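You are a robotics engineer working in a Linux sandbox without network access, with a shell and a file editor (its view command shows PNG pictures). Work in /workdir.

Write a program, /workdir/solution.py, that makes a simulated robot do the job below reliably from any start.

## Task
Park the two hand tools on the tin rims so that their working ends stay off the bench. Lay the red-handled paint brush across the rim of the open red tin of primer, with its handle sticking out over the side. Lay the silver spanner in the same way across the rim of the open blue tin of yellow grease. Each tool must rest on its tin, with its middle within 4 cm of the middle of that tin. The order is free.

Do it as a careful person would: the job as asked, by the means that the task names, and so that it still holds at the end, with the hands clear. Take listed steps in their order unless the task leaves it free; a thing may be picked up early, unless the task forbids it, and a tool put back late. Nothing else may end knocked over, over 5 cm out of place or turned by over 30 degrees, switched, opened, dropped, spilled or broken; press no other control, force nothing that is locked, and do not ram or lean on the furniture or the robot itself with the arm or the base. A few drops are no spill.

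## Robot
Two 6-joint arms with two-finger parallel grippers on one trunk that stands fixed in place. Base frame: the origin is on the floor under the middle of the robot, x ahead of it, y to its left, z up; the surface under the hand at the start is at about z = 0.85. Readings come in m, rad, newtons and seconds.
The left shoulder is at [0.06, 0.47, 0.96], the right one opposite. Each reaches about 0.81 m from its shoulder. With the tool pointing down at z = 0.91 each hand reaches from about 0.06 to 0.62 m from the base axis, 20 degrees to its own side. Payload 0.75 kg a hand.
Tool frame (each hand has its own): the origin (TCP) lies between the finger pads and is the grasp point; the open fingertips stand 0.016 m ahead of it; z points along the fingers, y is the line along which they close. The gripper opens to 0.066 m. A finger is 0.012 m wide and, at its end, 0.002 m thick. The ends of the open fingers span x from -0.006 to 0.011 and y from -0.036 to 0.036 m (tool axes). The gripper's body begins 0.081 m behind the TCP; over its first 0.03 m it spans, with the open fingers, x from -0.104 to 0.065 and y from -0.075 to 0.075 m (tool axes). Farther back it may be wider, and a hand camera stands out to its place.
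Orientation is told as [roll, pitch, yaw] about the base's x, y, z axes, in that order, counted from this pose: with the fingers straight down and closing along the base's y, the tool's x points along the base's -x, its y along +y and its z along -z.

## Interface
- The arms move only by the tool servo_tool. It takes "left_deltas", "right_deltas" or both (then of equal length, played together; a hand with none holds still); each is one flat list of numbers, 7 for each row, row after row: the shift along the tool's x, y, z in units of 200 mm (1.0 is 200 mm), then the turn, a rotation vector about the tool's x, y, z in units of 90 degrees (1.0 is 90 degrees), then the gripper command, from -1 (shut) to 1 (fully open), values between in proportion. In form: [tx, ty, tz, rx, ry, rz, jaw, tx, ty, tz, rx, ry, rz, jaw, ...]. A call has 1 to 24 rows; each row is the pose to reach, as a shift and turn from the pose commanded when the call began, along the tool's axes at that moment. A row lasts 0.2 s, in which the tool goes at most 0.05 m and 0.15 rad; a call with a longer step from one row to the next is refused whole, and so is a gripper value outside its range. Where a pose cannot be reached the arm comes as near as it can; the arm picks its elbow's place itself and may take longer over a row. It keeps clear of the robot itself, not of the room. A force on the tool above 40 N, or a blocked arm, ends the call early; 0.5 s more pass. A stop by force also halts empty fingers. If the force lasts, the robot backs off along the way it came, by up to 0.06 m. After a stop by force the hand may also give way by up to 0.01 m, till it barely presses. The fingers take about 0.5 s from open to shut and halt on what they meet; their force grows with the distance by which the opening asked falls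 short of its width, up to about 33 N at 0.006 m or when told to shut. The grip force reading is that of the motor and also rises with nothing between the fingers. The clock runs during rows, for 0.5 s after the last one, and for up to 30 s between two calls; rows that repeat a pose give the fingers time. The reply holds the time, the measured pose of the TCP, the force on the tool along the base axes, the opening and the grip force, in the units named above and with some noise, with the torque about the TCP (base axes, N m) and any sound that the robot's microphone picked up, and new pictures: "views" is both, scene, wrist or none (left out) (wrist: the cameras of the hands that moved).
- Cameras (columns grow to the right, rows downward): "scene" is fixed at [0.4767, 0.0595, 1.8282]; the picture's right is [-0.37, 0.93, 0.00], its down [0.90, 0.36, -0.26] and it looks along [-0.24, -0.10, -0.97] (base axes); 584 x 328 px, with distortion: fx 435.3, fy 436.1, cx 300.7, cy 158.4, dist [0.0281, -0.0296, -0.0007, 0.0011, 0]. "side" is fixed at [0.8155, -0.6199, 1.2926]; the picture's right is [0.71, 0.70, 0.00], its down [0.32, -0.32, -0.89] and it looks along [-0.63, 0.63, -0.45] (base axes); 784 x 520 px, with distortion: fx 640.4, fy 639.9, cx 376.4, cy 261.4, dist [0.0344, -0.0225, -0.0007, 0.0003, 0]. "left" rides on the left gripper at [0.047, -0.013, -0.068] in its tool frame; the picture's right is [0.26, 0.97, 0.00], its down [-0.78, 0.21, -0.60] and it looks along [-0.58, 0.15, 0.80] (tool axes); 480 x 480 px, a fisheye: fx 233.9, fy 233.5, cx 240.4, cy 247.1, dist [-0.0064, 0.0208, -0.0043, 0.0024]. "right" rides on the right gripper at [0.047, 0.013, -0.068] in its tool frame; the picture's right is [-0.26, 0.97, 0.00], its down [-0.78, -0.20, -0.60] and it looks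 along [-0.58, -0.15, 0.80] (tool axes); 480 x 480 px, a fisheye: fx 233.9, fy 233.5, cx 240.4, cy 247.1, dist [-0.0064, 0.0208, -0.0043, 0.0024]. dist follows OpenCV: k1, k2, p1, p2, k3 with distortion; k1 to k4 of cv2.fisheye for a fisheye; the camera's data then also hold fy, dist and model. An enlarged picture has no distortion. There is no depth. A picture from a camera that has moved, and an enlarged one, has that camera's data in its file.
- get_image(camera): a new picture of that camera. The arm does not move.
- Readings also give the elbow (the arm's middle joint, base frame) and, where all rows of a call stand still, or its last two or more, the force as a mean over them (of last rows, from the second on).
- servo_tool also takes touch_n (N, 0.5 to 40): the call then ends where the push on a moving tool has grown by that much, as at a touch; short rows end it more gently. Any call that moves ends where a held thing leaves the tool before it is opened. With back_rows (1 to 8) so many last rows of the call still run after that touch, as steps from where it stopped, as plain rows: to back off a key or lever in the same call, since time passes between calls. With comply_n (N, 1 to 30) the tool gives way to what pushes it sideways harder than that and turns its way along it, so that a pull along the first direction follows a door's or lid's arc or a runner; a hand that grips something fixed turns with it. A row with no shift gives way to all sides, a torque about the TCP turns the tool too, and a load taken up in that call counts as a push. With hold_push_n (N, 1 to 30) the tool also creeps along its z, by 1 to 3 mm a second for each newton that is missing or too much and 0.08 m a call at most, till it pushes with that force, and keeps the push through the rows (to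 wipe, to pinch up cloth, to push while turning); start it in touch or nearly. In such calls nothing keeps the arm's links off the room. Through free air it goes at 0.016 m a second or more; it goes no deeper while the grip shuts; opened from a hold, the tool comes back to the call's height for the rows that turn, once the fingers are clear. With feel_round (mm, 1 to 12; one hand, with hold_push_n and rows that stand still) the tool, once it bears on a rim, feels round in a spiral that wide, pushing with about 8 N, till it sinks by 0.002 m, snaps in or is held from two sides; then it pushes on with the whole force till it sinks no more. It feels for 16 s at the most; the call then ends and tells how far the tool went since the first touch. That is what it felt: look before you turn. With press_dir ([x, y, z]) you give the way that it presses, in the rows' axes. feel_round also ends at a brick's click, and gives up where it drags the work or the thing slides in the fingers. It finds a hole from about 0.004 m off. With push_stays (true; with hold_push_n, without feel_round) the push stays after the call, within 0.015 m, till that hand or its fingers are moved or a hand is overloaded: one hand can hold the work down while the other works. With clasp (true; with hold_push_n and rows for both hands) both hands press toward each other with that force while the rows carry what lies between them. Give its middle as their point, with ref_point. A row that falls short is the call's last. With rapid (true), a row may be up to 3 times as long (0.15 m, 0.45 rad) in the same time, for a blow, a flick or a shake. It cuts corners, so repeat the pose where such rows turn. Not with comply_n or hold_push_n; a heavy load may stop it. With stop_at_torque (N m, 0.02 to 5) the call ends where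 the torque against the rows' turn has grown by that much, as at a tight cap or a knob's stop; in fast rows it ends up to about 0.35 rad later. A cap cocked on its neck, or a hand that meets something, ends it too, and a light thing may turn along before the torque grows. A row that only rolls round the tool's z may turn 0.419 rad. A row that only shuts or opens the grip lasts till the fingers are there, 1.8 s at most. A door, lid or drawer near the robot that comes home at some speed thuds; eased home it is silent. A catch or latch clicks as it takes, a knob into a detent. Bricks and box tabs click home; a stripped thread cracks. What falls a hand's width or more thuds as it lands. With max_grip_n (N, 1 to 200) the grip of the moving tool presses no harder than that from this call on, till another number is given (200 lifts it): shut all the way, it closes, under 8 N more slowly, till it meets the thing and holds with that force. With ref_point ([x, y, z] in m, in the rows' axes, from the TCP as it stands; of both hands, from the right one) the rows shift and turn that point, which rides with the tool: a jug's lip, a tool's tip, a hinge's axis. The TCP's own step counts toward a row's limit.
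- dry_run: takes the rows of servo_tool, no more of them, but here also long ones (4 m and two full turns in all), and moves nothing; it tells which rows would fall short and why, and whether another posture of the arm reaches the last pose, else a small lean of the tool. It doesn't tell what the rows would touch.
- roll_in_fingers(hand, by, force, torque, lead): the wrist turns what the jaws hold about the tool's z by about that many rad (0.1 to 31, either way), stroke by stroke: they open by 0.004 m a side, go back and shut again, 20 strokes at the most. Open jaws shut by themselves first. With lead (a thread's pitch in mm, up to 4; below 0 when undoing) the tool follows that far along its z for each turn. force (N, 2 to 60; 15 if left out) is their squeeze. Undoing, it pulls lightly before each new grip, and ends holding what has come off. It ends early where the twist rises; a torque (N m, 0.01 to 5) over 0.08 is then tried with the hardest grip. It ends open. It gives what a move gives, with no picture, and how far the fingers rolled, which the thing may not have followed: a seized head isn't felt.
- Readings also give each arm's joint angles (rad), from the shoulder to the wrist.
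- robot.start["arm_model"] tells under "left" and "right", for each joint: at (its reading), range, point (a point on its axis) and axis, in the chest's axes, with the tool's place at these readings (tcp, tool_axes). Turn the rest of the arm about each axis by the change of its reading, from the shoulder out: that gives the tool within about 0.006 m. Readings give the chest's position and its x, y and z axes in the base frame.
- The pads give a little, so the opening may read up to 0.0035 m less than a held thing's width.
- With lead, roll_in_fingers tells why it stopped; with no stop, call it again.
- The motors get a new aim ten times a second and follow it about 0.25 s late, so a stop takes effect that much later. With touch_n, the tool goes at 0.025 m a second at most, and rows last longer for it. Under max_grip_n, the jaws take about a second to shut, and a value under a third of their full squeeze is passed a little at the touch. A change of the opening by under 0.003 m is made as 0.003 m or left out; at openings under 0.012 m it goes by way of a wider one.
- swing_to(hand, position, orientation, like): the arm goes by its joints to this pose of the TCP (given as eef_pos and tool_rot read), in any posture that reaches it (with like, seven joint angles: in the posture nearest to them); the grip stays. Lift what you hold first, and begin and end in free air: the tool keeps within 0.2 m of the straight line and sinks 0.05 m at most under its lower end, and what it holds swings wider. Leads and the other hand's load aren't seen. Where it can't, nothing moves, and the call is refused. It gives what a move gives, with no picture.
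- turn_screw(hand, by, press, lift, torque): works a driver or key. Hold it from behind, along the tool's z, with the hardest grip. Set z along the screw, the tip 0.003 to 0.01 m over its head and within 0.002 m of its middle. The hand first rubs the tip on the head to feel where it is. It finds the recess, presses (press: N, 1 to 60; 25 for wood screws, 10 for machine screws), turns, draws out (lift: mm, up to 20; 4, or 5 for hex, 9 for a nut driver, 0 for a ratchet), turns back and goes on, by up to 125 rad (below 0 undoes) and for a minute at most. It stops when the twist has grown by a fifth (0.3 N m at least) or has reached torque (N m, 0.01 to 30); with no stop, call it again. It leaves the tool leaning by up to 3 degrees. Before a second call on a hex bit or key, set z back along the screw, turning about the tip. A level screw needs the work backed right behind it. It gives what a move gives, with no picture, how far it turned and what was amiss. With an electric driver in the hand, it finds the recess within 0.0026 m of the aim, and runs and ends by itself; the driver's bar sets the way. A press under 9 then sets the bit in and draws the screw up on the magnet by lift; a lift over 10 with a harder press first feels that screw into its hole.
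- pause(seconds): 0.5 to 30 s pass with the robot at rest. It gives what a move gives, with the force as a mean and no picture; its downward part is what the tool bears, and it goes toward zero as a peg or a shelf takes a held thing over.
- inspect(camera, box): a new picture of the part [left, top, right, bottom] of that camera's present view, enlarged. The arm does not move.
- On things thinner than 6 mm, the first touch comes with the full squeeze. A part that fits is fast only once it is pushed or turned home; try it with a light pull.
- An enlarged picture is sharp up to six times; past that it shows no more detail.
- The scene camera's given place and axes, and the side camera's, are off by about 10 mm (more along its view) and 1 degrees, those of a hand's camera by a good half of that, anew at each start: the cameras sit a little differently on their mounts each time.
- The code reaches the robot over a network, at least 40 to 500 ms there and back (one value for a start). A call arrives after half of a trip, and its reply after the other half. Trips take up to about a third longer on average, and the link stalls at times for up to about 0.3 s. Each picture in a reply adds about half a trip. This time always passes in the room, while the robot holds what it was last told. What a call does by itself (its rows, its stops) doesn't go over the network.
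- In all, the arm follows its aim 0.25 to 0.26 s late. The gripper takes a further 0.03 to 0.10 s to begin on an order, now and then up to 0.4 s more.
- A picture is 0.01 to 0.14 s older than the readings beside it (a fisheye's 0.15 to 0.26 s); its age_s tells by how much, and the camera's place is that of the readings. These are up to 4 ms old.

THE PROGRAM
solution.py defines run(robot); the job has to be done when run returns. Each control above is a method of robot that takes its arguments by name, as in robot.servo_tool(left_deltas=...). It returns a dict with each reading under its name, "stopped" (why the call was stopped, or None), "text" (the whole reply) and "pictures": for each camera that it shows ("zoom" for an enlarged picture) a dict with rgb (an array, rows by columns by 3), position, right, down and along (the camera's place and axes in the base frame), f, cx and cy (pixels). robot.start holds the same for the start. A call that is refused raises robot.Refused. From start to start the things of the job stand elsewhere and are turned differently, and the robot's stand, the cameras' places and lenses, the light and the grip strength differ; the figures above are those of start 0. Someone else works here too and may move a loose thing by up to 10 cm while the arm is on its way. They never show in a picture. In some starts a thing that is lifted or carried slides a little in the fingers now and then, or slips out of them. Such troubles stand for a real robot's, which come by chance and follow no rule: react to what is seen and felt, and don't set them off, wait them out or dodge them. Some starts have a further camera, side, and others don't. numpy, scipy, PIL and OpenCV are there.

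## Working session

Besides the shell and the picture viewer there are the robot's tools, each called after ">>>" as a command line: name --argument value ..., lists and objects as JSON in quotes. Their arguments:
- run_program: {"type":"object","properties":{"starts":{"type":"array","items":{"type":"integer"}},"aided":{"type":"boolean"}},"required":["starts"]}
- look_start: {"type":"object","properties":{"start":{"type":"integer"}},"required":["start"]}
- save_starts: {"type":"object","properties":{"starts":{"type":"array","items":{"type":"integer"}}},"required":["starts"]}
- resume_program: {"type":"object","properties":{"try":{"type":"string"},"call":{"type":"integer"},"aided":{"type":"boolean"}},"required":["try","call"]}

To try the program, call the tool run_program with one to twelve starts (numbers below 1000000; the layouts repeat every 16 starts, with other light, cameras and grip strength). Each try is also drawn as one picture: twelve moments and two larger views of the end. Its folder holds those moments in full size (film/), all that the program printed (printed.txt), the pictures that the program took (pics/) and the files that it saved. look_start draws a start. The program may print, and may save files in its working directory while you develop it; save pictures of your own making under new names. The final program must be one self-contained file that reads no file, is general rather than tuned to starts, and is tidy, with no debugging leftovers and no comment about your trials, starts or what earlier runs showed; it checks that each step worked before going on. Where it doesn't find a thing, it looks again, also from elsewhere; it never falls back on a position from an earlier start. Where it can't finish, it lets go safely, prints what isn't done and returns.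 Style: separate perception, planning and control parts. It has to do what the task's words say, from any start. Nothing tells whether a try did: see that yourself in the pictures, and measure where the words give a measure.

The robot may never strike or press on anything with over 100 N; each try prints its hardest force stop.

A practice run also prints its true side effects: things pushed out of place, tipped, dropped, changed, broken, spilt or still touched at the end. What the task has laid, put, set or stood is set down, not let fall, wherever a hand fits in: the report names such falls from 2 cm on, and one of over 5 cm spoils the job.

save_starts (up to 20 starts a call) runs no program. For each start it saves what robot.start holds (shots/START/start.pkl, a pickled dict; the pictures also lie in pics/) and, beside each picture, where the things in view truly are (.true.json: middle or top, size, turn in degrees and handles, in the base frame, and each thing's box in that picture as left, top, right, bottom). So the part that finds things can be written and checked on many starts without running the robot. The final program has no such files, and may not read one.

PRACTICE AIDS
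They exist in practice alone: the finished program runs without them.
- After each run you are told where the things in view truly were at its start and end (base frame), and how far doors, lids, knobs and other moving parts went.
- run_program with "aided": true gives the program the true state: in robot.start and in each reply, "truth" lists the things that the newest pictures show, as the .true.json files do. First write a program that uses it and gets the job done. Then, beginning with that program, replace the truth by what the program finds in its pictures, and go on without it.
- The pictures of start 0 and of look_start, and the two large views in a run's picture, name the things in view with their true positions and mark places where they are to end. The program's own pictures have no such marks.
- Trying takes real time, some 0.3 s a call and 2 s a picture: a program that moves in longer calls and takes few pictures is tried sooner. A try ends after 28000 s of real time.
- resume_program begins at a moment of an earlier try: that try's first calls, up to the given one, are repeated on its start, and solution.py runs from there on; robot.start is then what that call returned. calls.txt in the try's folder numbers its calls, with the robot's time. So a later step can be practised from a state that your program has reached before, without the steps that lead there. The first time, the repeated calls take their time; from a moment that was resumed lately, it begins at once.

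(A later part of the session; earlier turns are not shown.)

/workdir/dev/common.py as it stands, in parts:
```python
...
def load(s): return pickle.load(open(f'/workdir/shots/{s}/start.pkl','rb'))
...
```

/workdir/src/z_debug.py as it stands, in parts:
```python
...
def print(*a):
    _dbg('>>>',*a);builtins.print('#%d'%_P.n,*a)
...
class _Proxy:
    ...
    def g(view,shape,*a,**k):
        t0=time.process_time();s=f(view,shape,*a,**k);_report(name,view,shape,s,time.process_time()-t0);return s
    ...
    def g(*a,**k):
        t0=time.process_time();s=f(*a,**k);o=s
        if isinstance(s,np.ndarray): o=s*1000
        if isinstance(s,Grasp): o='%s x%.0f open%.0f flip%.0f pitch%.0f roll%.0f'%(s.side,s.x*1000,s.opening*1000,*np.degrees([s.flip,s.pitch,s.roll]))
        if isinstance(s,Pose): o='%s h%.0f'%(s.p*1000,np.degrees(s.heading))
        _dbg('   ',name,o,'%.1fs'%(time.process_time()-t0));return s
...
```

View /workdir/dev/v.png

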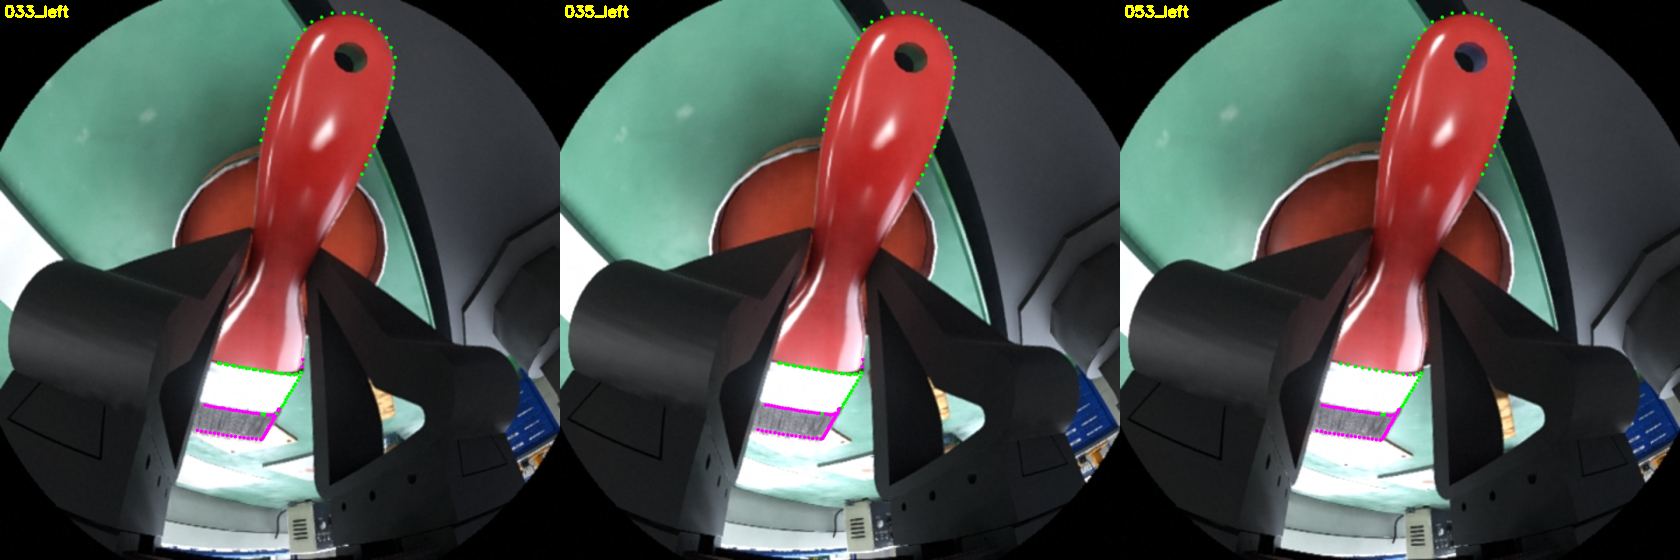

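```bash
cd /workdir && cat > dev/t_feel.py <<'E'
import re,glob,sys,numpy as np
rows=[]
for d in sorted(sum((glob.glob('/workdir/runs/%s_*'%p) for p in sys.argv[1:]),[])):
    L=open(d+'/dbg.txt').read().split('\n')
    for i,l in enumerate(L):
        if l!='-- feel_down': continue
        seq=[];j=i+1
        while L[j].startswith(' #'):
            m=re.search(r'cmd \[([^\]]*)\].*lag \[([^\]]*)\] F \[([^\]]*)\]',L[j]);c,g,f=(np.array(x.split(),float) for x in m.groups())
            if seq and c[2]>seq[-1][0]-1: break
            seq.append((c[2],g[2],f[2]));j+=1
        if len(seq)>=3: rows.append((d[-8:],L[i+1].split()[0],np.array(seq)))
free=np.concatenate([s[:-3,2] for _,_,s in rows]);print(len(rows),'free Fz',np.percentile(free,[0,5,50,95,99,100]))
for k in(3,2,1): print('Fz at -%d'%k,np.percentile([s[-k,2] for _,_,s in rows],[0,5,25,50,75,95,100]))
for n,c,s in sorted(rows,key=lambda r:r[2][-1,2])[:8]+sorted(rows,key=lambda r:-r[2][-1,2])[:6]: print(n,c,'Fz',s[-6:,2],'lag',s[-6:,1])
E
python3 dev/t_feel.py 009 011 012 013
```

```text
114 free Fz [-5.  1.  6.  8.  9. 12.]
Fz at -3 [ 2.    5.    6.    8.   10.   13.35 16.  ]
Fz at -2 [-1.    6.65 11.   13.   15.75 20.35 26.  ]
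Fz at -1 [ 2. 10. 14. 17. 20. 27. 37.]
start209 #150 Fz [ 2.  1.  2.  2. -1.  2.] lag [-10.1  -9.9  -8.3  -7.5  -5.6  -3.2]
start215 #36 Fz [2. 2. 3. 4.] lag [-0.6 -0.9  0.9  2.1]
start218 #89 Fz [3. 3. 4. 4. 5. 4.] lag [-1.7  0.1 -0.7  0.1  1.8  3.1]
start210 #87 Fz [4. 4. 4. 4. 4. 5.] lag [0.6 1.7 2.2 1.5 3.2 4.8]
start102 #145 Fz [6. 6. 6. 6. 7. 9.] lag [9.8 9.2 9.5 8.7 9.8 9.1]
2_start1 #164 Fz [ 5.  6.  5.  6.  8. 10.] lag [ 6.2  7.   6.6  7.1  9.1 11.2]
2_start1 #202 Fz [ 6.  4.  6.  5.  6. 10.] lag [7.3 6.1 7.2 5.9 7.5 9.2]
_start14 #104 Fz [ 5.  6.  5.  5. 12. 11.] lag [ 7.2  8.1  6.9  7.8  9.1 11. ]
start219 #72 Fz [ 7.  7.  7. 15. 26. 37.] lag [3.4 4.1 4.3 5.  6.9 8.7]
_start10 #85 Fz [ 8.  8.  8. 13. 18. 30.] lag [5.3 5.3 5.7 5.2 7.1 9. ]
2_start1 #69 Fz [ 7.  7.  9. 13. 23. 29.] lag [4.  4.2 5.  5.6 7.5 9.5]
start212 #35 Fz [ 5.  6.  6.  9. 22. 28.] lag [3.8 4.  3.7 4.5 6.2 8.3]
start216 #85 Fz [ 7.  7.  8. 12. 23. 28.] lag [5.2 4.7 5.5 5.5 7.4 9.4]
start105 #133 Fz [ 7.  7.  8. 10. 19. 27.] lag [ 9.   9.3  9.5  9.9 11.7 14. ]
```

```bash
cd /workdir && cat > dev/t_slip.py <<'E'
import glob,pickle,numpy as np,re
out=[]
for d in sorted(glob.glob('/workdir/runs/0*')):
    try: log,F=pickle.load(open(d+'/log.pkl','rb'))
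    except Exception: continue
    g=None;T={}
    for i,(n,name,kw,r) in enumerate(log):
        for t in r.get('truth') or []: T[t['name']]=t
        if name!='servo_tool': continue
        side='left' if 'left_deltas' in kw else 'right';jaw=kw[side+'_deltas'][6];p=np.array(r[side+'_eef_pos'])
        if jaw>-.99: g=None
        elif r[side+'_width']>.007 and g is None: g=(r['time'],p,r[side+'_width'])
        elif g is not None and r[side+'_width']<.007:
            nm='paint brush' if g[2]>.017 else 'seventeen millimetre spanner';before=T.get(nm)
            after=next((t for _,_,_,r2 in log[i+1:] for t in r2.get('truth') or [] if t['name']==nm),None)
            out.append('%s %s dt%.0f dz%.0f dxy%.0f tilt%s'%(d[-11:].replace('_start',':').strip('/s'),nm[:1],r['time']-g[0],1000*(p-g[1])[2],1000*np.hypot(*(p-g[1])[:2]),after and after.get('tilt')));g=None
print(len(out));print(' | '.join(out))
E
python3 dev/t_slip.py
```

```text
28
004:1 p dt4 dz50 dxy8 tilt0 | 004:1 s dt2 dz43 dxy4 tilt0 | 005:1 p dt6 dz73 dxy63 tilt0 | 005:1 s dt2 dz53 dxy3 tilt0 | 005:1 p dt2 dz57 dxy8 tilt0 | 005:15 s dt3 dz55 dxy7 tilt0 | 005:15 s dt2 dz52 dxy7 tilt0 | 005:15 s dt5 dz82 dxy63 tilt0 | 007:4 p dt4 dz63 dxy4 tilt0 | 007:4 p dt3 dz63 dxy4 tilt0 | 007:7 s dt2 dz58 dxy2 tilt5 | 09:105 p dt4 dz58 dxy4 tilt0 | 09:105 p dt3 dz65 dxy4 tilt0 | 010:0 p dt4 dz51 dxy3 tilt0 | 010:13 p dt2 dz57 dxy3 tilt0 | 010:13 s dt2 dz53 dxy5 tilt0 | 010:3 s dt8 dz76 dxy222 tilt0 | 011:3 p dt4 dz74 dxy2 tilt0 | 012:1 p dt4 dz72 dxy5 tilt0 | 012:1 s dt2 dz59 dxy3 tilt0 | 012:1 s dt3 dz46 dxy6 tilt90 | 012:15 p dt4 dz75 dxy2 tilt1 | 13:208 p dt5 dz76 dxy3 tilt0 | 13:208 s dt3 dz60 dxy5 tilt0 | 13:209 s dt2 dz57 dxy3 tilt0 | 13:209 s dt2 dz54 dxy5 tilt0 | 13:213 p dt2 dz54 dxy4 tilt0 | 13:213 p dt4 dz53 dxy6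 tilt0
```

```bash
cd /workdir && wc -l src/* && cat src/a_head.py src/b_perception.py
```

```text
   74 src/a_head.py
  361 src/b_perception.py
  226 src/c_planning.py
  433 src/d_control.py
   76 src/z_debug.py
   31 src/z_scen.py
 1201 total
"""Park the paint brush and the spanner across the rims of their tins.

Perception fits outline models of the things to the pictures, planning picks an
arm and the hand's attitude, and control steers by the hand's own camera, which
is calibrated on the fingers, and feels for the bench and the rim.
"""
from copy import copy
from dataclasses import dataclass
from itertools import product

import cv2
import numpy as np
from scipy.ndimage import map_coordinates
from scipy.optimize import least_squares
from scipy.spatial.transform import Rotation

BENCH_Z = 0.85
TIN_RADIUS = 0.0555
TIN_HEIGHT = 0.040
RIM_Z = BENCH_Z + TIN_HEIGHT
TIP_AHEAD = 0.016           # fingertips beyond the TCP
FULL_OPENING = 0.066
FINGERS_DOWN = np.diag([-1.0, 1.0, -1.0])
UP = np.array([0.0, 0.0, 1.0])


def turn(axes, angles):
    return Rotation.from_euler(axes, angles).as_matrix()


def wrap(angle):
    return (angle + np.pi) % (2 * np.pi) - np.pi


def ramp(values, zero, one):
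    return np.clip((values - zero) / (one - zero), 0.0, 1.0)


def apart(a, b):
    """Distance as seen from above."""
    return np.linalg.norm((a - b)[..., :2], axis=-1)


@dataclass
class Pose:
    """A place and an attitude in the base frame."""
    p: np.ndarray
    R: np.ndarray

    def __call__(self, points):
        return self.p + np.asarray(points) @ self.R.T

    def __matmul__(self, other):
        return Pose(self(other.p), self.R @ other.R)

    def inverse(self):
        return Pose(-self.R.T @ self.p, self.R.T)

    def shifted(self, by):
        return Pose(self.p + by, self.R)

    @property
    def heading(self):
        return np.arctan2(self.R[1, 0], self.R[0, 0])

    @property
    def slope(self):
        return np.arcsin(np.clip(self.R[2, 0], -1, 1))


def angle_between(a, b):
    return Rotation.from_matrix(a.R.T @ b.R).magnitude()


# ---------------------------------------------------------------- perception

SURE = 0.6                  # support from which a sighting is believed
SURE_OF_TIN = 0.8           # more for a tin in a new place, since any blob of its colour fits a circle in part
GRAIN = 0.0007              # detail finer than this is not in the outline models


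@dataclass
class Patch:
    """An evenly coloured part of a thing; outlines (x, y, z in mm) run anticlockwise, holes clockwise."""
    colour: str
    weight: float
    outlines: list


class Shape:
    """What a thing looks like from above, in its own frame (x along a tool)."""

    def __init__(self, name, patches, rest_z, half_length, is_round=False):
        self.name, self.patches = name, patches
        self.rest_z, self.half_length, self.is_round = rest_z, half_length, is_round
        points, tangents, colours = [], [], []
        for patch in patches:
            for outline in patch.outlines:
                ring = np.vstack([outline, outline[:1]]) / 1000
                run = np.r_[0, np.cumsum(np.linalg.norm(np.diff(ring[:, :2], axis=0), axis=1))]
                at = np.arange(0.001, run[-1], 0.003)
                here, ahead = (np.transpose([np.interp(s, run, axis) for axis in ring.T]) for s in (at, at + 0.0005))
                points.append(here)
                tangents.append(ahead - here)
                colours += [patch.colour] * len(at)
        self.points, self.tangents = np.vstack(points), np.vstack(tangents)
        self.outward = np.cross(self.tangents, UP)
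        self.colours = np.array(colours)
        self.half_width = abs(self.points[:, 1]).max()
        self.colour = patches[0].colour

    def templates(self, heading, scale, cell):
        """For each colour, a kernel that is positive on the patch and negative round it."""
        half = int(np.ceil((self.half_length + 0.02) * scale / cell))
        spin = turn("z", heading)[:2, :2] * scale / cell / 1000
        reach = np.ones((2 * int(round(0.008 / cell)) + 1,) * 2, np.uint8)
        for patch in self.patches:
            inside = np.zeros((2 * half + 1,) * 2, np.uint8)
            cv2.fillPoly(inside, [np.int32((o[:, :2] @ spin.T + half) * 16) for o in patch.outlines], 1, shift=4)
            around = cv2.dilate(inside, reach) - inside
            yield patch.colour, np.float32(patch.weight * (inside / inside.sum() - around / around.sum()))


def arc(x, radius, start, stop, z):
    angles = np.radians(np.linspace(start, stop, 30, endpoint=False))
    return np.c_[x + radius * np.cos(angles), radius * np.sin(angles), np.full(30, z)]


def mirrored(profile):
    """The outline of a symmetric part from its (x, half width, z) points."""
    side = np.array(profile, float)
    return np.vstack([side * [1, -1, 1], side[::-1]])


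def brush_shape():
    grip = [(-110, 1), (-107, 7.5), (-102, 12), (-94, 14), (-80, 15.4), (-65, 14.8), (-50, 12.3), (-35, 10.2),
            (-28, 10.1), (-20, 11.4), (-10, 15.9), (0, 20), (9, 22.4)]
    handle = mirrored([(x, half, 1) for x, half in grip] + [(18, 23.6, 5), (18, 19.6, 7)])
    ferrule = mirrored([(18, 19.6, 7), (18, 24.3, 5), (55, 24.3, 5), (55, 20.3, 8.5)])
    bristles = mirrored([(55, 20.3, 8.5), (55, 24.7, 3), (110, 26.7, 1)])
    return Shape("paint brush", [Patch("red", 0.55, [handle]), Patch("metal", 0.25, [ferrule]),
                                 Patch("dark", 0.20, [bristles])], 0.0085, 0.110)


def spanner_shape():
    jaw = [(x, y, 0.5) for x, y in ((98.6, -7.3), (83.4, -7.1), (82, 5.5), (86.2, 8), (99.4, 12))]
    shank = np.array([(-76, -7, -1), (68, -7, -1)])
    body = np.vstack([arc(-87.7, 13.2, 32, 339, 1.5), shank, arc(85, 18, 204, 320, 0.5), jaw,
                      arc(85, 18, 45, 160, 0.5), shank[::-1] * [1, -1, 1]])
    return Shape("spanner", [Patch("metal", 1.0, [body, arc(-87.7, 8, 360, 0, 1.5)])], 0.004, 0.101)


def tin_shape(name, colour):
    """A tin is known by the inner edge of its rim; its frame lies in the rim's middle."""
    return Shape(name, [Patch(colour, 1.0, [arc(0, 52.5, 0, 360, 0)])], TIN_HEIGHT, TIN_RADIUS, True)


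BRUSH, SPANNER = brush_shape(), spanner_shape()
PRIMER, GREASE = tin_shape("primer tin", "red"), tin_shape("grease tin", "yellow")
THINGS = (PRIMER, GREASE, BRUSH, SPANNER)


def finger_edges(side, opening, lengths):
    """The outer and the inner silhouette edge of a finger, at these lengths from its tip (tool frame)."""
    back = np.asarray(lengths)[:, None]
    outer = [0.0057, opening / 2 + 0.004, TIP_AHEAD] + back * [0.229, 0.357, -1]
    inner = [-0.0031, opening / 2, TIP_AHEAD] + back * [-0.349, 0.093, -1]
    return outer * [1, side, 1], inner * [1, side, 1]


def camera_pose(picture):
    axes = np.array([picture["right"], picture["down"], picture["along"]]).T
    return Pose(np.array(picture["position"]), Rotation.from_matrix(axes).as_matrix())


class View:
    """A hand camera's picture with its lens model and soft maps of the colours that matter (NaN where hidden)."""

    def __init__(self, picture, hand=None, opening=FULL_OPENING, mount_error=np.zeros(3)):
        self.lens = picture
        self.rgb = cv2.GaussianBlur(np.float32(picture["rgb"]), (0, 0), 0.6)
        self.camera = camera_pose(picture)
        self.hand = hand
        self.seen = np.ones(self.rgb.shape[:2], np.uint8)
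        if hand is not None:
            self.camera = self.camera.shifted(hand.R @ mount_error)
            self._hide_fingers(opening)
        self.maps = {name: np.where(self.seen > 0, image, np.nan) for name, image in self._colour_maps().items()}

    def project(self, points):
        lens, k = self.lens, self.lens["dist"]
        x, y, z = np.moveaxis((points - self.camera.p) @ self.camera.R, -1, 0)
        r = np.hypot(x, y) + 1e-12
        a = np.minimum(np.arctan2(r, z), 1.7)
        gain = a * (1 + k[0] * a**2 + k[1] * a**4 + k[2] * a**6 + k[3] * a**8) / r
        return np.stack([lens["cx"] + lens["f"] * gain * x, lens["cy"] + lens["fy"] * gain * y], -1)

    def _hide_fingers(self, opening):
        rows, cols = np.indices(self.seen.shape)
        self.seen[np.hypot(cols - self.lens["cx"], rows - self.lens["cy"]) > 1.12 * self.lens["f"]] = 0
        for side in (-1, 1):
            outer, inner = finger_edges(side, opening, np.linspace(0, 0.085, 18))
            flank = np.linspace(outer[-1], inner[-1] + [0, side * 0.08, 0], 8)
            outline = np.int32(self.project(self.hand(np.vstack([outer, flank, inner[::-1]]))))
            cv2.fillPoly(self.seen, [outline], 0)
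            cv2.polylines(self.seen, [outline], True, 0, 5)

    def without(self, shape, pose, colour):
        """The same view with one colour left out where this thing is."""
        covered = np.zeros_like(self.seen)
        for patch, drop in product(shape.patches, (0, shape.rest_z / 2, shape.rest_z)):
            own = shape.colours == patch.colour
            outline = pose(shape.points[own] + shape.outward[own] * 6 - drop * UP)
            cv2.fillPoly(covered, [np.int32(self.project(outline))], 1)
        other = copy(self)
        other.maps = {**self.maps, colour: np.where(covered > 0, np.nan, self.maps[colour])}
        return other

    def _colour_maps(self):
        """Colours are judged against the green of the bench, which takes out light and cast."""
        r, g, b = np.moveaxis(self.rgb, -1, 0)
        value = self.rgb.max(2)
        redness, yellowness = (r - g) / (r + g + 20), (g - b) / (g + b + 20)
        bench = np.float32((redness < -0.07) & (abs(yellowness - 0.07) < 0.08) & (value > 70) & (self.seen > 0))
        size = self.seen.shape[::-1]

        def of_bench(channel, default):
            usual = np.median(channel[bench > 0]) if bench.sum() > 200 else default
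            total, share = (cv2.resize(cv2.GaussianBlur(cv2.resize(m, (60, 60), interpolation=cv2.INTER_AREA),
                                                        (0, 0), 3), size) for m in (channel * bench, bench))
            return (total + 0.05 * usual) / (share + 0.05)

        green = np.maximum(redness / of_bench(redness, -0.2), 0)
        light = value / of_bench(value, 150)
        plain = ramp(green, 0.7, 0.2)
        hue = (g - b) / np.maximum(r - b, 10)
        return {
            "red": ramp(redness, 0.03, 0.22) * ramp(hue, 0.55, 0.42),
            "yellow": ramp(yellowness, 0.07, 0.25) * ramp(redness, -0.04, 0.02) * ramp(hue, 0.35, 0.48),
            "metal": plain * ramp(redness, 0.12, 0.05) * ramp(abs(yellowness), 0.16, 0.07) * ramp(light, 0.4, 0.7),
            "dark": ramp(light, 0.75, 0.45) * ramp(abs(redness - 0.05), 0.25, 0.15),
            "clutter": np.maximum(plain * ramp(light, 0.4, 0.7), ramp(yellowness, -0.05, -0.15)),
        }

    def sample(self, image, pixels):
        return map_coordinates(image, [pixels[..., 1], pixels[..., 0]], order=1, output=np.float32, cval=np.nan)

    def normals(self, points, tangents, outward):
        """Pixels of outline points, and the outline's outward normals in the picture."""
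        pixels = self.project(points)
        along = self.project(points + tangents) - pixels
        normals = np.c_[-along[:, 1], along[:, 0]] / (np.linalg.norm(along, axis=1)[:, None] + 1e-9)
        return pixels, normals * np.sign(((self.project(points + outward) - pixels) * normals).sum(1))[:, None]

    def find_edges(self, image, pixels, normals, reach, innermost=False):
        """How far along each normal the map falls most steeply, or else first, and by how much."""
        steps = np.arange(-reach - 2, reach + 2.01, 0.5)
        line = pixels[:, None] + steps[:, None] * normals[:, None]
        profile = self.sample(image, line)
        if innermost:
            profile = np.minimum(profile, np.fmin.accumulate(profile, axis=1))
        fall = np.nan_to_num(profile[:, :-8] - profile[:, 8:] + profile[:, 2:-6] - profile[:, 6:-2]) / 2
        steps = steps[4:-4]
        best = (fall * (1 - 0.4 * (steps / reach) ** 2)).argmax(1)
        peak = np.maximum(fall, 0) ** 2 * (abs(steps - steps[best][:, None]) <= 2) + 1e-9
        return (peak * steps).sum(1) / peak.sum(1), np.maximum(fall[np.arange(len(best)), best], 0)


@dataclass
class Sighting:
    pose: Pose
    support: float          # share of the outline in view that the picture bears out
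    in_view: float          # share of the outline in view

    @property
    def merit(self):
        return self.support * min(self.in_view, 0.8) ** 0.5


def calibrate_mount(picture, hand, opening):
    """How far the hand's camera sits from its told place (tool frame), or None; found from the fingers."""
    view = View(picture)
    dark = ramp(view.rgb.max(2), 130, 50)
    points, tangents, outward = [], [], []
    for side in (-1, 1):
        outer, inner = finger_edges(side, opening, np.linspace(0.001, 0.03, 16))
        tip = [0, side * opening / 2, TIP_AHEAD] + np.linspace(-0.002, 0.0045, 8)[:, None] * [1, 0, 0]
        for edge, out in ((outer, [1, side, 0]), (inner, [-1, -side, 0]), (tip, [0, -side, 1])):
            points.append(edge)
            tangents.append(np.tile(edge[1] - edge[0], (len(edge), 1)))
            outward.append(np.tile(out, (len(edge), 1)) * 1e-3)
    points, tangents, outward = np.vstack(points), np.vstack(tangents) @ hand.R.T, np.vstack(outward) @ hand.R.T

    def outline(error):
        return view.normals(hand(points - error), tangents, outward)

    def contrast(error):
        pixels, normals = outline(error)
        return np.nan_to_num(view.sample(dark, pixels - 4 * normals) - view.sample(dark, pixels + 4 * normals)).mean()

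    across = np.arange(-0.016, 0.0161, 0.002)
    error = np.array(max(product(across, across, np.arange(-0.027, 0.028, 0.003)), key=contrast))
    for reach in (6, 4, 2):
        pixels, normals = outline(error)
        offset, strength = view.find_edges(dark, pixels, normals, reach)
        error += least_squares(lambda e: strength * (((outline(error + e)[0] - pixels) * normals).sum(1) - offset),
                               np.zeros(3), loss="soft_l1", x_scale=0.001).x
    return error if np.mean((strength > 0.3) & (abs(offset) < 1.5)) > 0.6 else None


def measure_outline(view, shape, pose, reach):
    """Where the picture's edges lie beside an outline, counted in pixels or, where that is more, in GRAIN."""
    points = pose(shape.points)
    pixels, normals = view.normals(points, shape.tangents @ pose.R.T, shape.outward @ pose.R.T)
    grain = np.maximum(1.0, GRAIN * view.lens["f"] / np.linalg.norm(points - view.camera.p, axis=1))[:, None]
    offset, strength, in_view = np.zeros((3, len(pixels)))
    for patch in shape.patches:
        own = shape.colours == patch.colour
        offset[own], strength[own] = view.find_edges(view.maps[patch.colour], pixels[own],
                                                     (normals * grain)[own], reach, innermost=shape.is_round)
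        in_view[own] = np.isfinite(view.sample(view.maps[patch.colour], pixels[own]))
    return pixels, normals / grain, offset, strength, in_view > 0


def fit_outline(view, shape, pose, expected, height_slack=0.015):
    """Refine a pose on the picture's edges; height and tilt are drawn towards the expected pose."""
    grain = max(GRAIN, np.linalg.norm(pose.p - view.camera.p) / view.lens["f"])
    for distance in (0.012, 0.008, 0.005, 0.003, 0.002, 0.002):
        reach = max(2.0, round(distance / grain))
        pixels, normals, offset, strength, in_view = measure_outline(view, shape, pose, reach)
        weight = ramp(strength, 0.1, 0.5) * np.where(shape.colours == "dark", 0.25, 0.5)
        spread = max(1.0, reach / 3)

        def moved(x, pose=pose):
            return Pose(pose.p + x[:3], Rotation.from_rotvec(x[3:6]).as_matrix() @ pose.R)

        def residuals(x):
            new = moved(x)
            miss = (((view.project(new(shape.points)) - pixels) * normals).sum(1) + x[6] - offset) / spread
            lean = new.R.T @ expected.R[:, 2]
            return np.r_[weight * miss / (1 + miss**2) ** 0.375, lean[:2] / 0.06,
                         (new.p[2] - expected.p[2]) / height_slack, x[:3] / 0.05, x[5] / 0.3,
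                         x[6] / (0.01 if shape.is_round else 0.5)]

        pose = moved(least_squares(residuals, np.zeros(7), x_scale=[0.002] * 3 + [0.02] * 3 + [1], max_nfev=12).x)
    agrees = (strength > 0.25) & (abs(offset) < max(1.3, 0.0012 / grain)) & in_view
    return Sighting(pose, agrees.sum() / max(in_view.sum(), 1), in_view.mean())


def match_templates(view, shape, z, low, high, count=4):
    """Likely level poses at height z within the rectangle low..high, from a view laid flat."""
    cell = 0.003
    margin = shape.half_length + 0.02
    xs, ys = (np.arange(a - margin, b + margin, cell) for a, b in zip(low, high))
    grid = np.stack([*np.meshgrid(xs, ys), np.full((len(ys), len(xs)), z)], -1)
    pixels = np.float32(view.project(grid))
    flat = {patch.colour: cv2.remap(np.float32(np.nan_to_num(view.maps[patch.colour])), pixels, None, cv2.INTER_LINEAR)
            for patch in shape.patches}
    headings = [0.0] if shape.is_round else np.radians(np.arange(0, 360, 6))
    choices = list(product(headings, (0.9, 1.0, 1.1, 1.2)))
    best, chosen = np.full(grid.shape[:2], -1.0), np.zeros(grid.shape[:2], int)
    for index, (heading, scale) in enumerate(choices):
        score = sum(cv2.filter2D(flat[colour], -1, kernel, borderType=cv2.BORDER_CONSTANT)
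                    for colour, kernel in shape.templates(heading, scale, cell))
        chosen[score > best] = index
        best = np.maximum(best, score)
    best[((grid[..., :2] < low) | (grid[..., :2] > high)).any(-1)] = -1
    for _ in range(count):
        peak = np.unravel_index(best.argmax(), best.shape)
        if best[peak] < 0.2:
            return
        heading, scale = choices[chosen[peak]]
        place = view.camera.p + (grid[peak] - view.camera.p) / scale
        for flip in ([0.0] if shape.is_round else [0.0, np.pi]):
            yield Pose(place, turn("z", heading + flip))
        best[apart(grid, grid[peak]) < 0.03] = -1


def best_of(sightings, least_in_view, least_support=SURE):
    sure = [seen for seen in sightings if seen.in_view > least_in_view and seen.support > least_support]
    return max(sure, key=lambda seen: seen.merit, default=None)


def ways_to_rest(shape, pose, tins):
    """How a thing found about here may lie: on the bench, across a rim or leaning on one."""
    ways = [(BENCH_Z, 0.0)]
    for tin in tins:
        along, across, _ = pose.inverse()(tin.p)
        if abs(across) < TIN_RADIUS + 0.02 and abs(along) < TIN_RADIUS + 0.03:
            ways.append((tin.p[2], 0.0))
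        if abs(across) < TIN_RADIUS + 0.02 and 0.03 < abs(along) < TIN_RADIUS + shape.half_length:
            ways.append((tin.p[2] - 0.012, 0.28 * np.sign(along)))
    return [Pose(np.r_[pose.p[:2], z + shape.rest_z], pose.R @ turn("y", -slope)) for z, slope in ways]


def locate(view, shape, centre, span, tins=(), least_in_view=0.5, least_support=SURE):
    """The best sighting of a thing within span (x, y) of a place, or None."""
    starts = match_templates(view, shape, BENCH_Z + shape.rest_z, centre[:2] - span, centre[:2] + span)
    return best_of([fit_outline(view, shape, Pose(pose.p, way.R), way)
                    for pose in starts for way in ways_to_rest(shape, pose, tins)], least_in_view, least_support)


def follow(view, shape, last, least_in_view=0.25, height_slack=0.015):
    """Find a thing again close to where it was last seen, or None."""
    direct = best_of([fit_outline(view, shape, last, last, height_slack)], least_in_view)
    if direct and direct.support > 0.8:
        return direct
    starts = [Pose(pose.p, turn("z", pose.heading - last.heading) @ last.R) for pose in
              match_templates(view, shape, last.p[2], last.p[:2] - 0.05, last.p[:2] + 0.05, count=2)]
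    return best_of([fit_outline(view, shape, pose, last, height_slack) for pose in [last, *starts]], least_in_view)


def view_for(shape, view, scene):
    """The view without what would be taken for this thing's edge, or hides it."""
    for other, pose in scene.items():
        if shape.is_round and not other.is_round or (shape, other) == (BRUSH, PRIMER):
            view = view.without(other, pose, shape.colour)
    return view


def find_things(view):
    """Sightings of the tins and tools that a view of the bench shows."""
    centre, span = np.array([0.40, view.camera.p[1]]), np.array([0.25, 0.38])
    found = {}
    # A tool may hide part of a tin, so the tins are only guessed at first, and settled once the tools are known.
    for shape, least_support in ((PRIMER, 0.45), (GREASE, 0.45), (BRUSH, SURE), (SPANNER, SURE),
                                 (PRIMER, SURE_OF_TIN), (GREASE, SURE_OF_TIN)):
        found.pop(shape, None)
        scene = {other: seen.pose for other, seen in found.items()}
        tins = [pose for other, pose in scene.items() if other.is_round and not shape.is_round]
        seen = locate(view_for(shape, view, scene), shape, centre, span, tins, least_support=least_support)
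        if seen:
            found[shape] = seen
    return found
```

```bash
cd /workdir && cat src/c_planning.py
```

```text
# ------------------------------------------------------------------ planning

TIP = np.array([0.001, 0.0, TIP_AHEAD])     # between the fingertips, in the tool frame
CARRY_GAP = 0.028                           # under a carried tool, above what it passes
HOVER_GAP = 0.10                            # under the fingertips at the first close look
LEAST_SPARE = 0.022                         # nearer to full stretch the joints' friction reads as a large force
BODY = np.array(list(product((-0.104, -0.06, -0.02, 0.02, 0.065), (-0.075, -0.025, 0.025, 0.075), [-0.081])))


@dataclass(frozen=True)
class Job:
    tool: Shape
    tin: Shape
    holds: tuple        # places to pinch: (x along the tool, its width there, cost)


JOBS = (Job(BRUSH, PRIMER, ((-0.030, 0.021, 0.0), (-0.045, 0.024, 1.5), (0.034, 0.048, 4.0))),
        Job(SPANNER, GREASE, ((0.003, 0.013, 0.0), (0.020, 0.013, 0.7), (-0.015, 0.013, 0.7),
                              (0.036, 0.013, 2.0), (-0.032, 0.013, 2.0))))


def attitude(yaw, pitch=0.0, roll=0.0):
    return turn("xyz", [roll, pitch, yaw]) @ FINGERS_DOWN


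def angles_of(R):
    """Yaw, pitch and roll of a hand's attitude."""
    return Rotation.from_matrix(R @ FINGERS_DOWN).as_euler("xyz")[::-1]


def hand_at(tip, R):
    return Pose(tip - R @ TIP, R)


class Reach:
    """The geometry of one arm, as far as choosing poses needs it."""

    def __init__(self, model, chest):
        points = np.array(model["point"]) + chest
        self.shoulder = points[1]
        self.full = np.linalg.norm(points[3] - points[1]) + np.linalg.norm(points[5] - points[3])
        self.hand_length = np.linalg.norm(model["tcp"] + chest - points[5])

    def wrist(self, hand):
        return hand([0, 0, -self.hand_length]) - self.shoulder

    def spare(self, hand):
        """How much farther the arm could stretch."""
        return self.full - np.linalg.norm(self.wrist(hand))

    def bearing(self, hand):
        x, y, _ = self.wrist(hand)
        return np.arctan2(y, x)

    def twist(self, hand):
        """The turn of the last joint from its middle."""
        return wrap(angles_of(hand.R)[0] - self.bearing(hand))

    def nearest(self, hand):
        """The pose itself, or drawn in towards the shoulder until it is in reach."""
        wrist = self.wrist(hand)
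        radius = np.hypot(*wrist[:2])
        most = np.sqrt(max((self.full - LEAST_SPARE) ** 2 - wrist[2] ** 2, 0.01))
        return hand.shifted(-max(0.0, radius - most) / radius * wrist * [1, 1, 0])

    def strain(self, hand):
        """A cost that grows towards the limits of the arm and is infinite beyond them."""
        spare, twist = self.spare(hand), abs(self.twist(hand))
        if spare < LEAST_SPARE + 0.004 or twist > 2.75 or np.hypot(*self.wrist(hand)[:2]) < 0.16:
            return np.inf
        return 3 * (max(0.0, 0.065 - spare) / 0.03) ** 2 + 0.1 * twist + 3 * max(0.0, twist - 2.3)


@dataclass
class Grasp:
    """How a hand takes a tool."""
    side: str
    x: float
    width: float
    opening: float
    flip: float         # 0 or pi between the tool's heading and the hand's yaw
    pitch: float
    roll: float

    def hand(self, shape, tool, gap=0.0):
        """The hand's pose with the fingertips this far above the tool's underside."""
        return hand_at(tool([self.x, 0, -shape.rest_z]) + gap * UP,
                       attitude(tool.heading + self.flip, self.pitch, self.roll))


def axis_points(shape, pose):
    """Middles of the discs that make up a thing, as seen from above."""
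    if shape.is_round:
        return pose.p[None]
    return pose(np.linspace(-1, 1, 13)[:, None] * [shape.half_length - 0.01, 0, 0])


def clearance(points, shape, pose):
    """The least room that points have beside a thing as they come down to these places."""
    middles = axis_points(shape, pose)
    depth = middles[:, 2] + (0 if shape.is_round else shape.rest_z) - points[:, None, 2]
    room = apart(points[:, None], middles) - (TIN_RADIUS if shape.is_round else shape.half_width)
    if shape.is_round and depth.max() < 0.010:
        room = abs(room)        # fingertips that hardly dip under the rim may also stand inside it
    return np.hypot(np.maximum(room, 0), np.minimum(depth, 0)).min() + min(0.0, np.where(depth > 0, room, 0).min())


def hand_trouble(job, grasp, scene, view):
    """A cost for what stands or lies where the fingers and the gripper's body come down."""
    hand = grasp.hand(job.tool, scene[job.tool])
    points = [BODY]
    for side in (-1, 1):
        outer, inner = finger_edges(side, grasp.opening, np.linspace(0, 0.05, 6))
        points += [outer, inner, np.c_[inner[:, 0], outer[:, 1:]], np.c_[outer[:, 0], inner[:, 1:]]]
    points = hand(np.vstack(points))
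    cost = sum((max(0.0, 0.009 - clearance(points, shape, pose)) / 0.005) ** 2
               for shape, pose in scene.items() if shape is not job.tool)
    if view is not None:
        out = np.linspace(grasp.width / 2 + 0.006, grasp.opening / 2 + 0.006, 4)
        spots = scene[job.tool]([[grasp.x + dx, side * y, -job.tool.rest_z]
                                 for dx, side, y in product((-0.006, 0, 0.006), (-1, 1), out)])
        cost += 8 * np.nan_to_num(view.sample(view.maps["clutter"], view.project(spots))).mean()
    return cost


def crowding(job, laid, others, reaches):
    """A cost for laying the tool where it comes near other things or the arms' bases."""
    own = axis_points(job.tool, laid)
    wanted = [(reach.shoulder[None], 0.16) for reach in reaches.values()]
    wanted += [(axis_points(shape, pose), 0.12 if shape.is_round else 0.08) for shape, pose in others.items()]
    return sum((max(0.0, room - apart(own[:, None], points).min()) / 0.02) ** 2 for points, room in wanted)


def tilt_cost(R):
    tilt = np.arccos(np.clip(-R[2, 2], -1, 1))
    return 1.5 * tilt + 8 * tilt**2 if tilt < 0.7 else np.inf


def cost_to_lay(job, laid, in_hand, twist, reach, others, reaches):
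    hand = laid.shifted(CARRY_GAP * UP) @ in_hand.inverse()
    cost = reach.strain(hand)
    if np.isfinite(cost):
        cost += 0.25 * abs(reach.twist(hand) - twist) + crowding(job, laid, others, reaches)
    return cost


def laid_pose(job, tin, heading, in_hand):
    """The tool across the rim, shifted a little so that the fingers open inside the tin."""
    hold = in_hand.inverse()(TIP)[0]
    shift = -np.sign(hold) * np.clip(abs(hold) - 0.024, 0, 0.012)
    middle = Pose(tin.p, tin.R @ turn("z", heading - tin.heading))
    return Pose(middle([shift, 0, job.tool.rest_z]), middle.R)


def best_lay(job, in_hand, twist, reach, scene, reaches):
    """The cost of the best heading to lay a held tool on its tin, and that heading."""
    others = {shape: pose for shape, pose in scene.items() if shape not in (job.tool, job.tin)}
    return min((cost_to_lay(job, laid_pose(job, scene[job.tin], heading, in_hand), in_hand, twist, reach, others,
                            reaches), heading) for heading in np.radians(np.arange(0, 360, 10)))


def best_spot(job, in_hand, twist, reach, scene, reaches, near):
    """A free place on the bench for a held tool, as close to a given point as may be."""
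    others = {shape: pose for shape, pose in scene.items() if shape is not job.tool}
    spots = [Pose(np.array([x, y, BENCH_Z + job.tool.rest_z]), turn("z", heading)) for x, y, heading in
             product((0.35, 0.38), np.arange(-0.48, 0.49, 0.02), np.radians(np.arange(0, 360, 20)))]
    return min(spots, key=lambda spot: 25 * apart(spot.p, near)
               + cost_to_lay(job, spot, in_hand, twist, reach, others, reaches))


def plan_grasp(job, scene, reaches, view=None, sides=("left", "right")):
    """The cheapest grasp, if possible one from which the same hand can go on to the tin; or None."""
    tool, options = scene[job.tool], []
    for side, (x, width, cost), play, flip, pitch, roll in product(
            sides, job.holds, (0.022, 0.013), (0.0, np.pi), np.radians([0, -12, 12, -22, 22, -32, 32]),
            np.radians([0, -9, 9])):
        grasp = Grasp(side, x, width, min(width + play, FULL_OPENING), flip, pitch, roll)
        hand = grasp.hand(job.tool, tool, 0.04)
        cost += reaches[side].strain(hand) + (tilt_cost(hand.R) + tilt_cost(tool.R.T @ hand.R)) / 2
        cost += 15 * abs(roll) + 150 * (0.022 - play)
        if view is not None:
            cost += 0.4 * angle_between(view.hand, hand)
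        options.append((cost, grasp, hand))
    best, chosen = np.inf, None
    for cost, grasp, hand in sorted(options, key=lambda option: option[0]):
        if cost >= best:
            break
        cost += hand_trouble(job, grasp, scene, view)
        if cost < best:
            reach, in_hand = reaches[grasp.side], grasp.hand(job.tool, tool).inverse() @ tool
            cost += min(best_lay(job, in_hand, reach.twist(hand), reach, scene, reaches)[0], 15.0)
        if cost < best:
            best, chosen = cost, grasp
    return chosen


def carry_height(job, start, goal, scene):
    """How high the underside of a tool has to be on its way from start to goal."""
    path = np.linspace(start, goal, 12)[:, None]
    passed = [2 * shape.rest_z for shape, pose in scene.items() if not shape.is_round and shape is not job.tool
              and apart(path, axis_points(shape, pose)).min() < job.tool.half_length + 0.04]
    return RIM_Z + max(passed, default=0.0) + CARRY_GAP


def underside(shape, pose):
    return pose.p[2] - abs(pose.R[2, 0]) * shape.half_length - shape.rest_z


def is_between_fingers(shape, in_hand):
    along, across, above = in_hand.inverse()(TIP)
    return abs(along) < shape.half_length and abs(across) < 0.007 and abs(above + shape.rest_z) < 0.015


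def viewpoint(tin, reach):
    """A pose of the hand from which its camera sees all that lies on a tin."""
    x, y, _ = tin.p - reach.shoulder
    return Pose(tin.p + 0.17 * UP, attitude(np.arctan2(y, x), -0.26))


def height_over_rim(job, tool, tin):
    return tin.R[:, 2] @ (tool.p - tin.p) - job.tool.rest_z


def is_parked(job, scene):
    tool, tin = scene[job.tool], scene[job.tin]
    return apart(tool.p, tin.p) < 0.027 and abs(height_over_rim(job, tool, tin)) < 0.022 and abs(tool.slope) < 0.2
```

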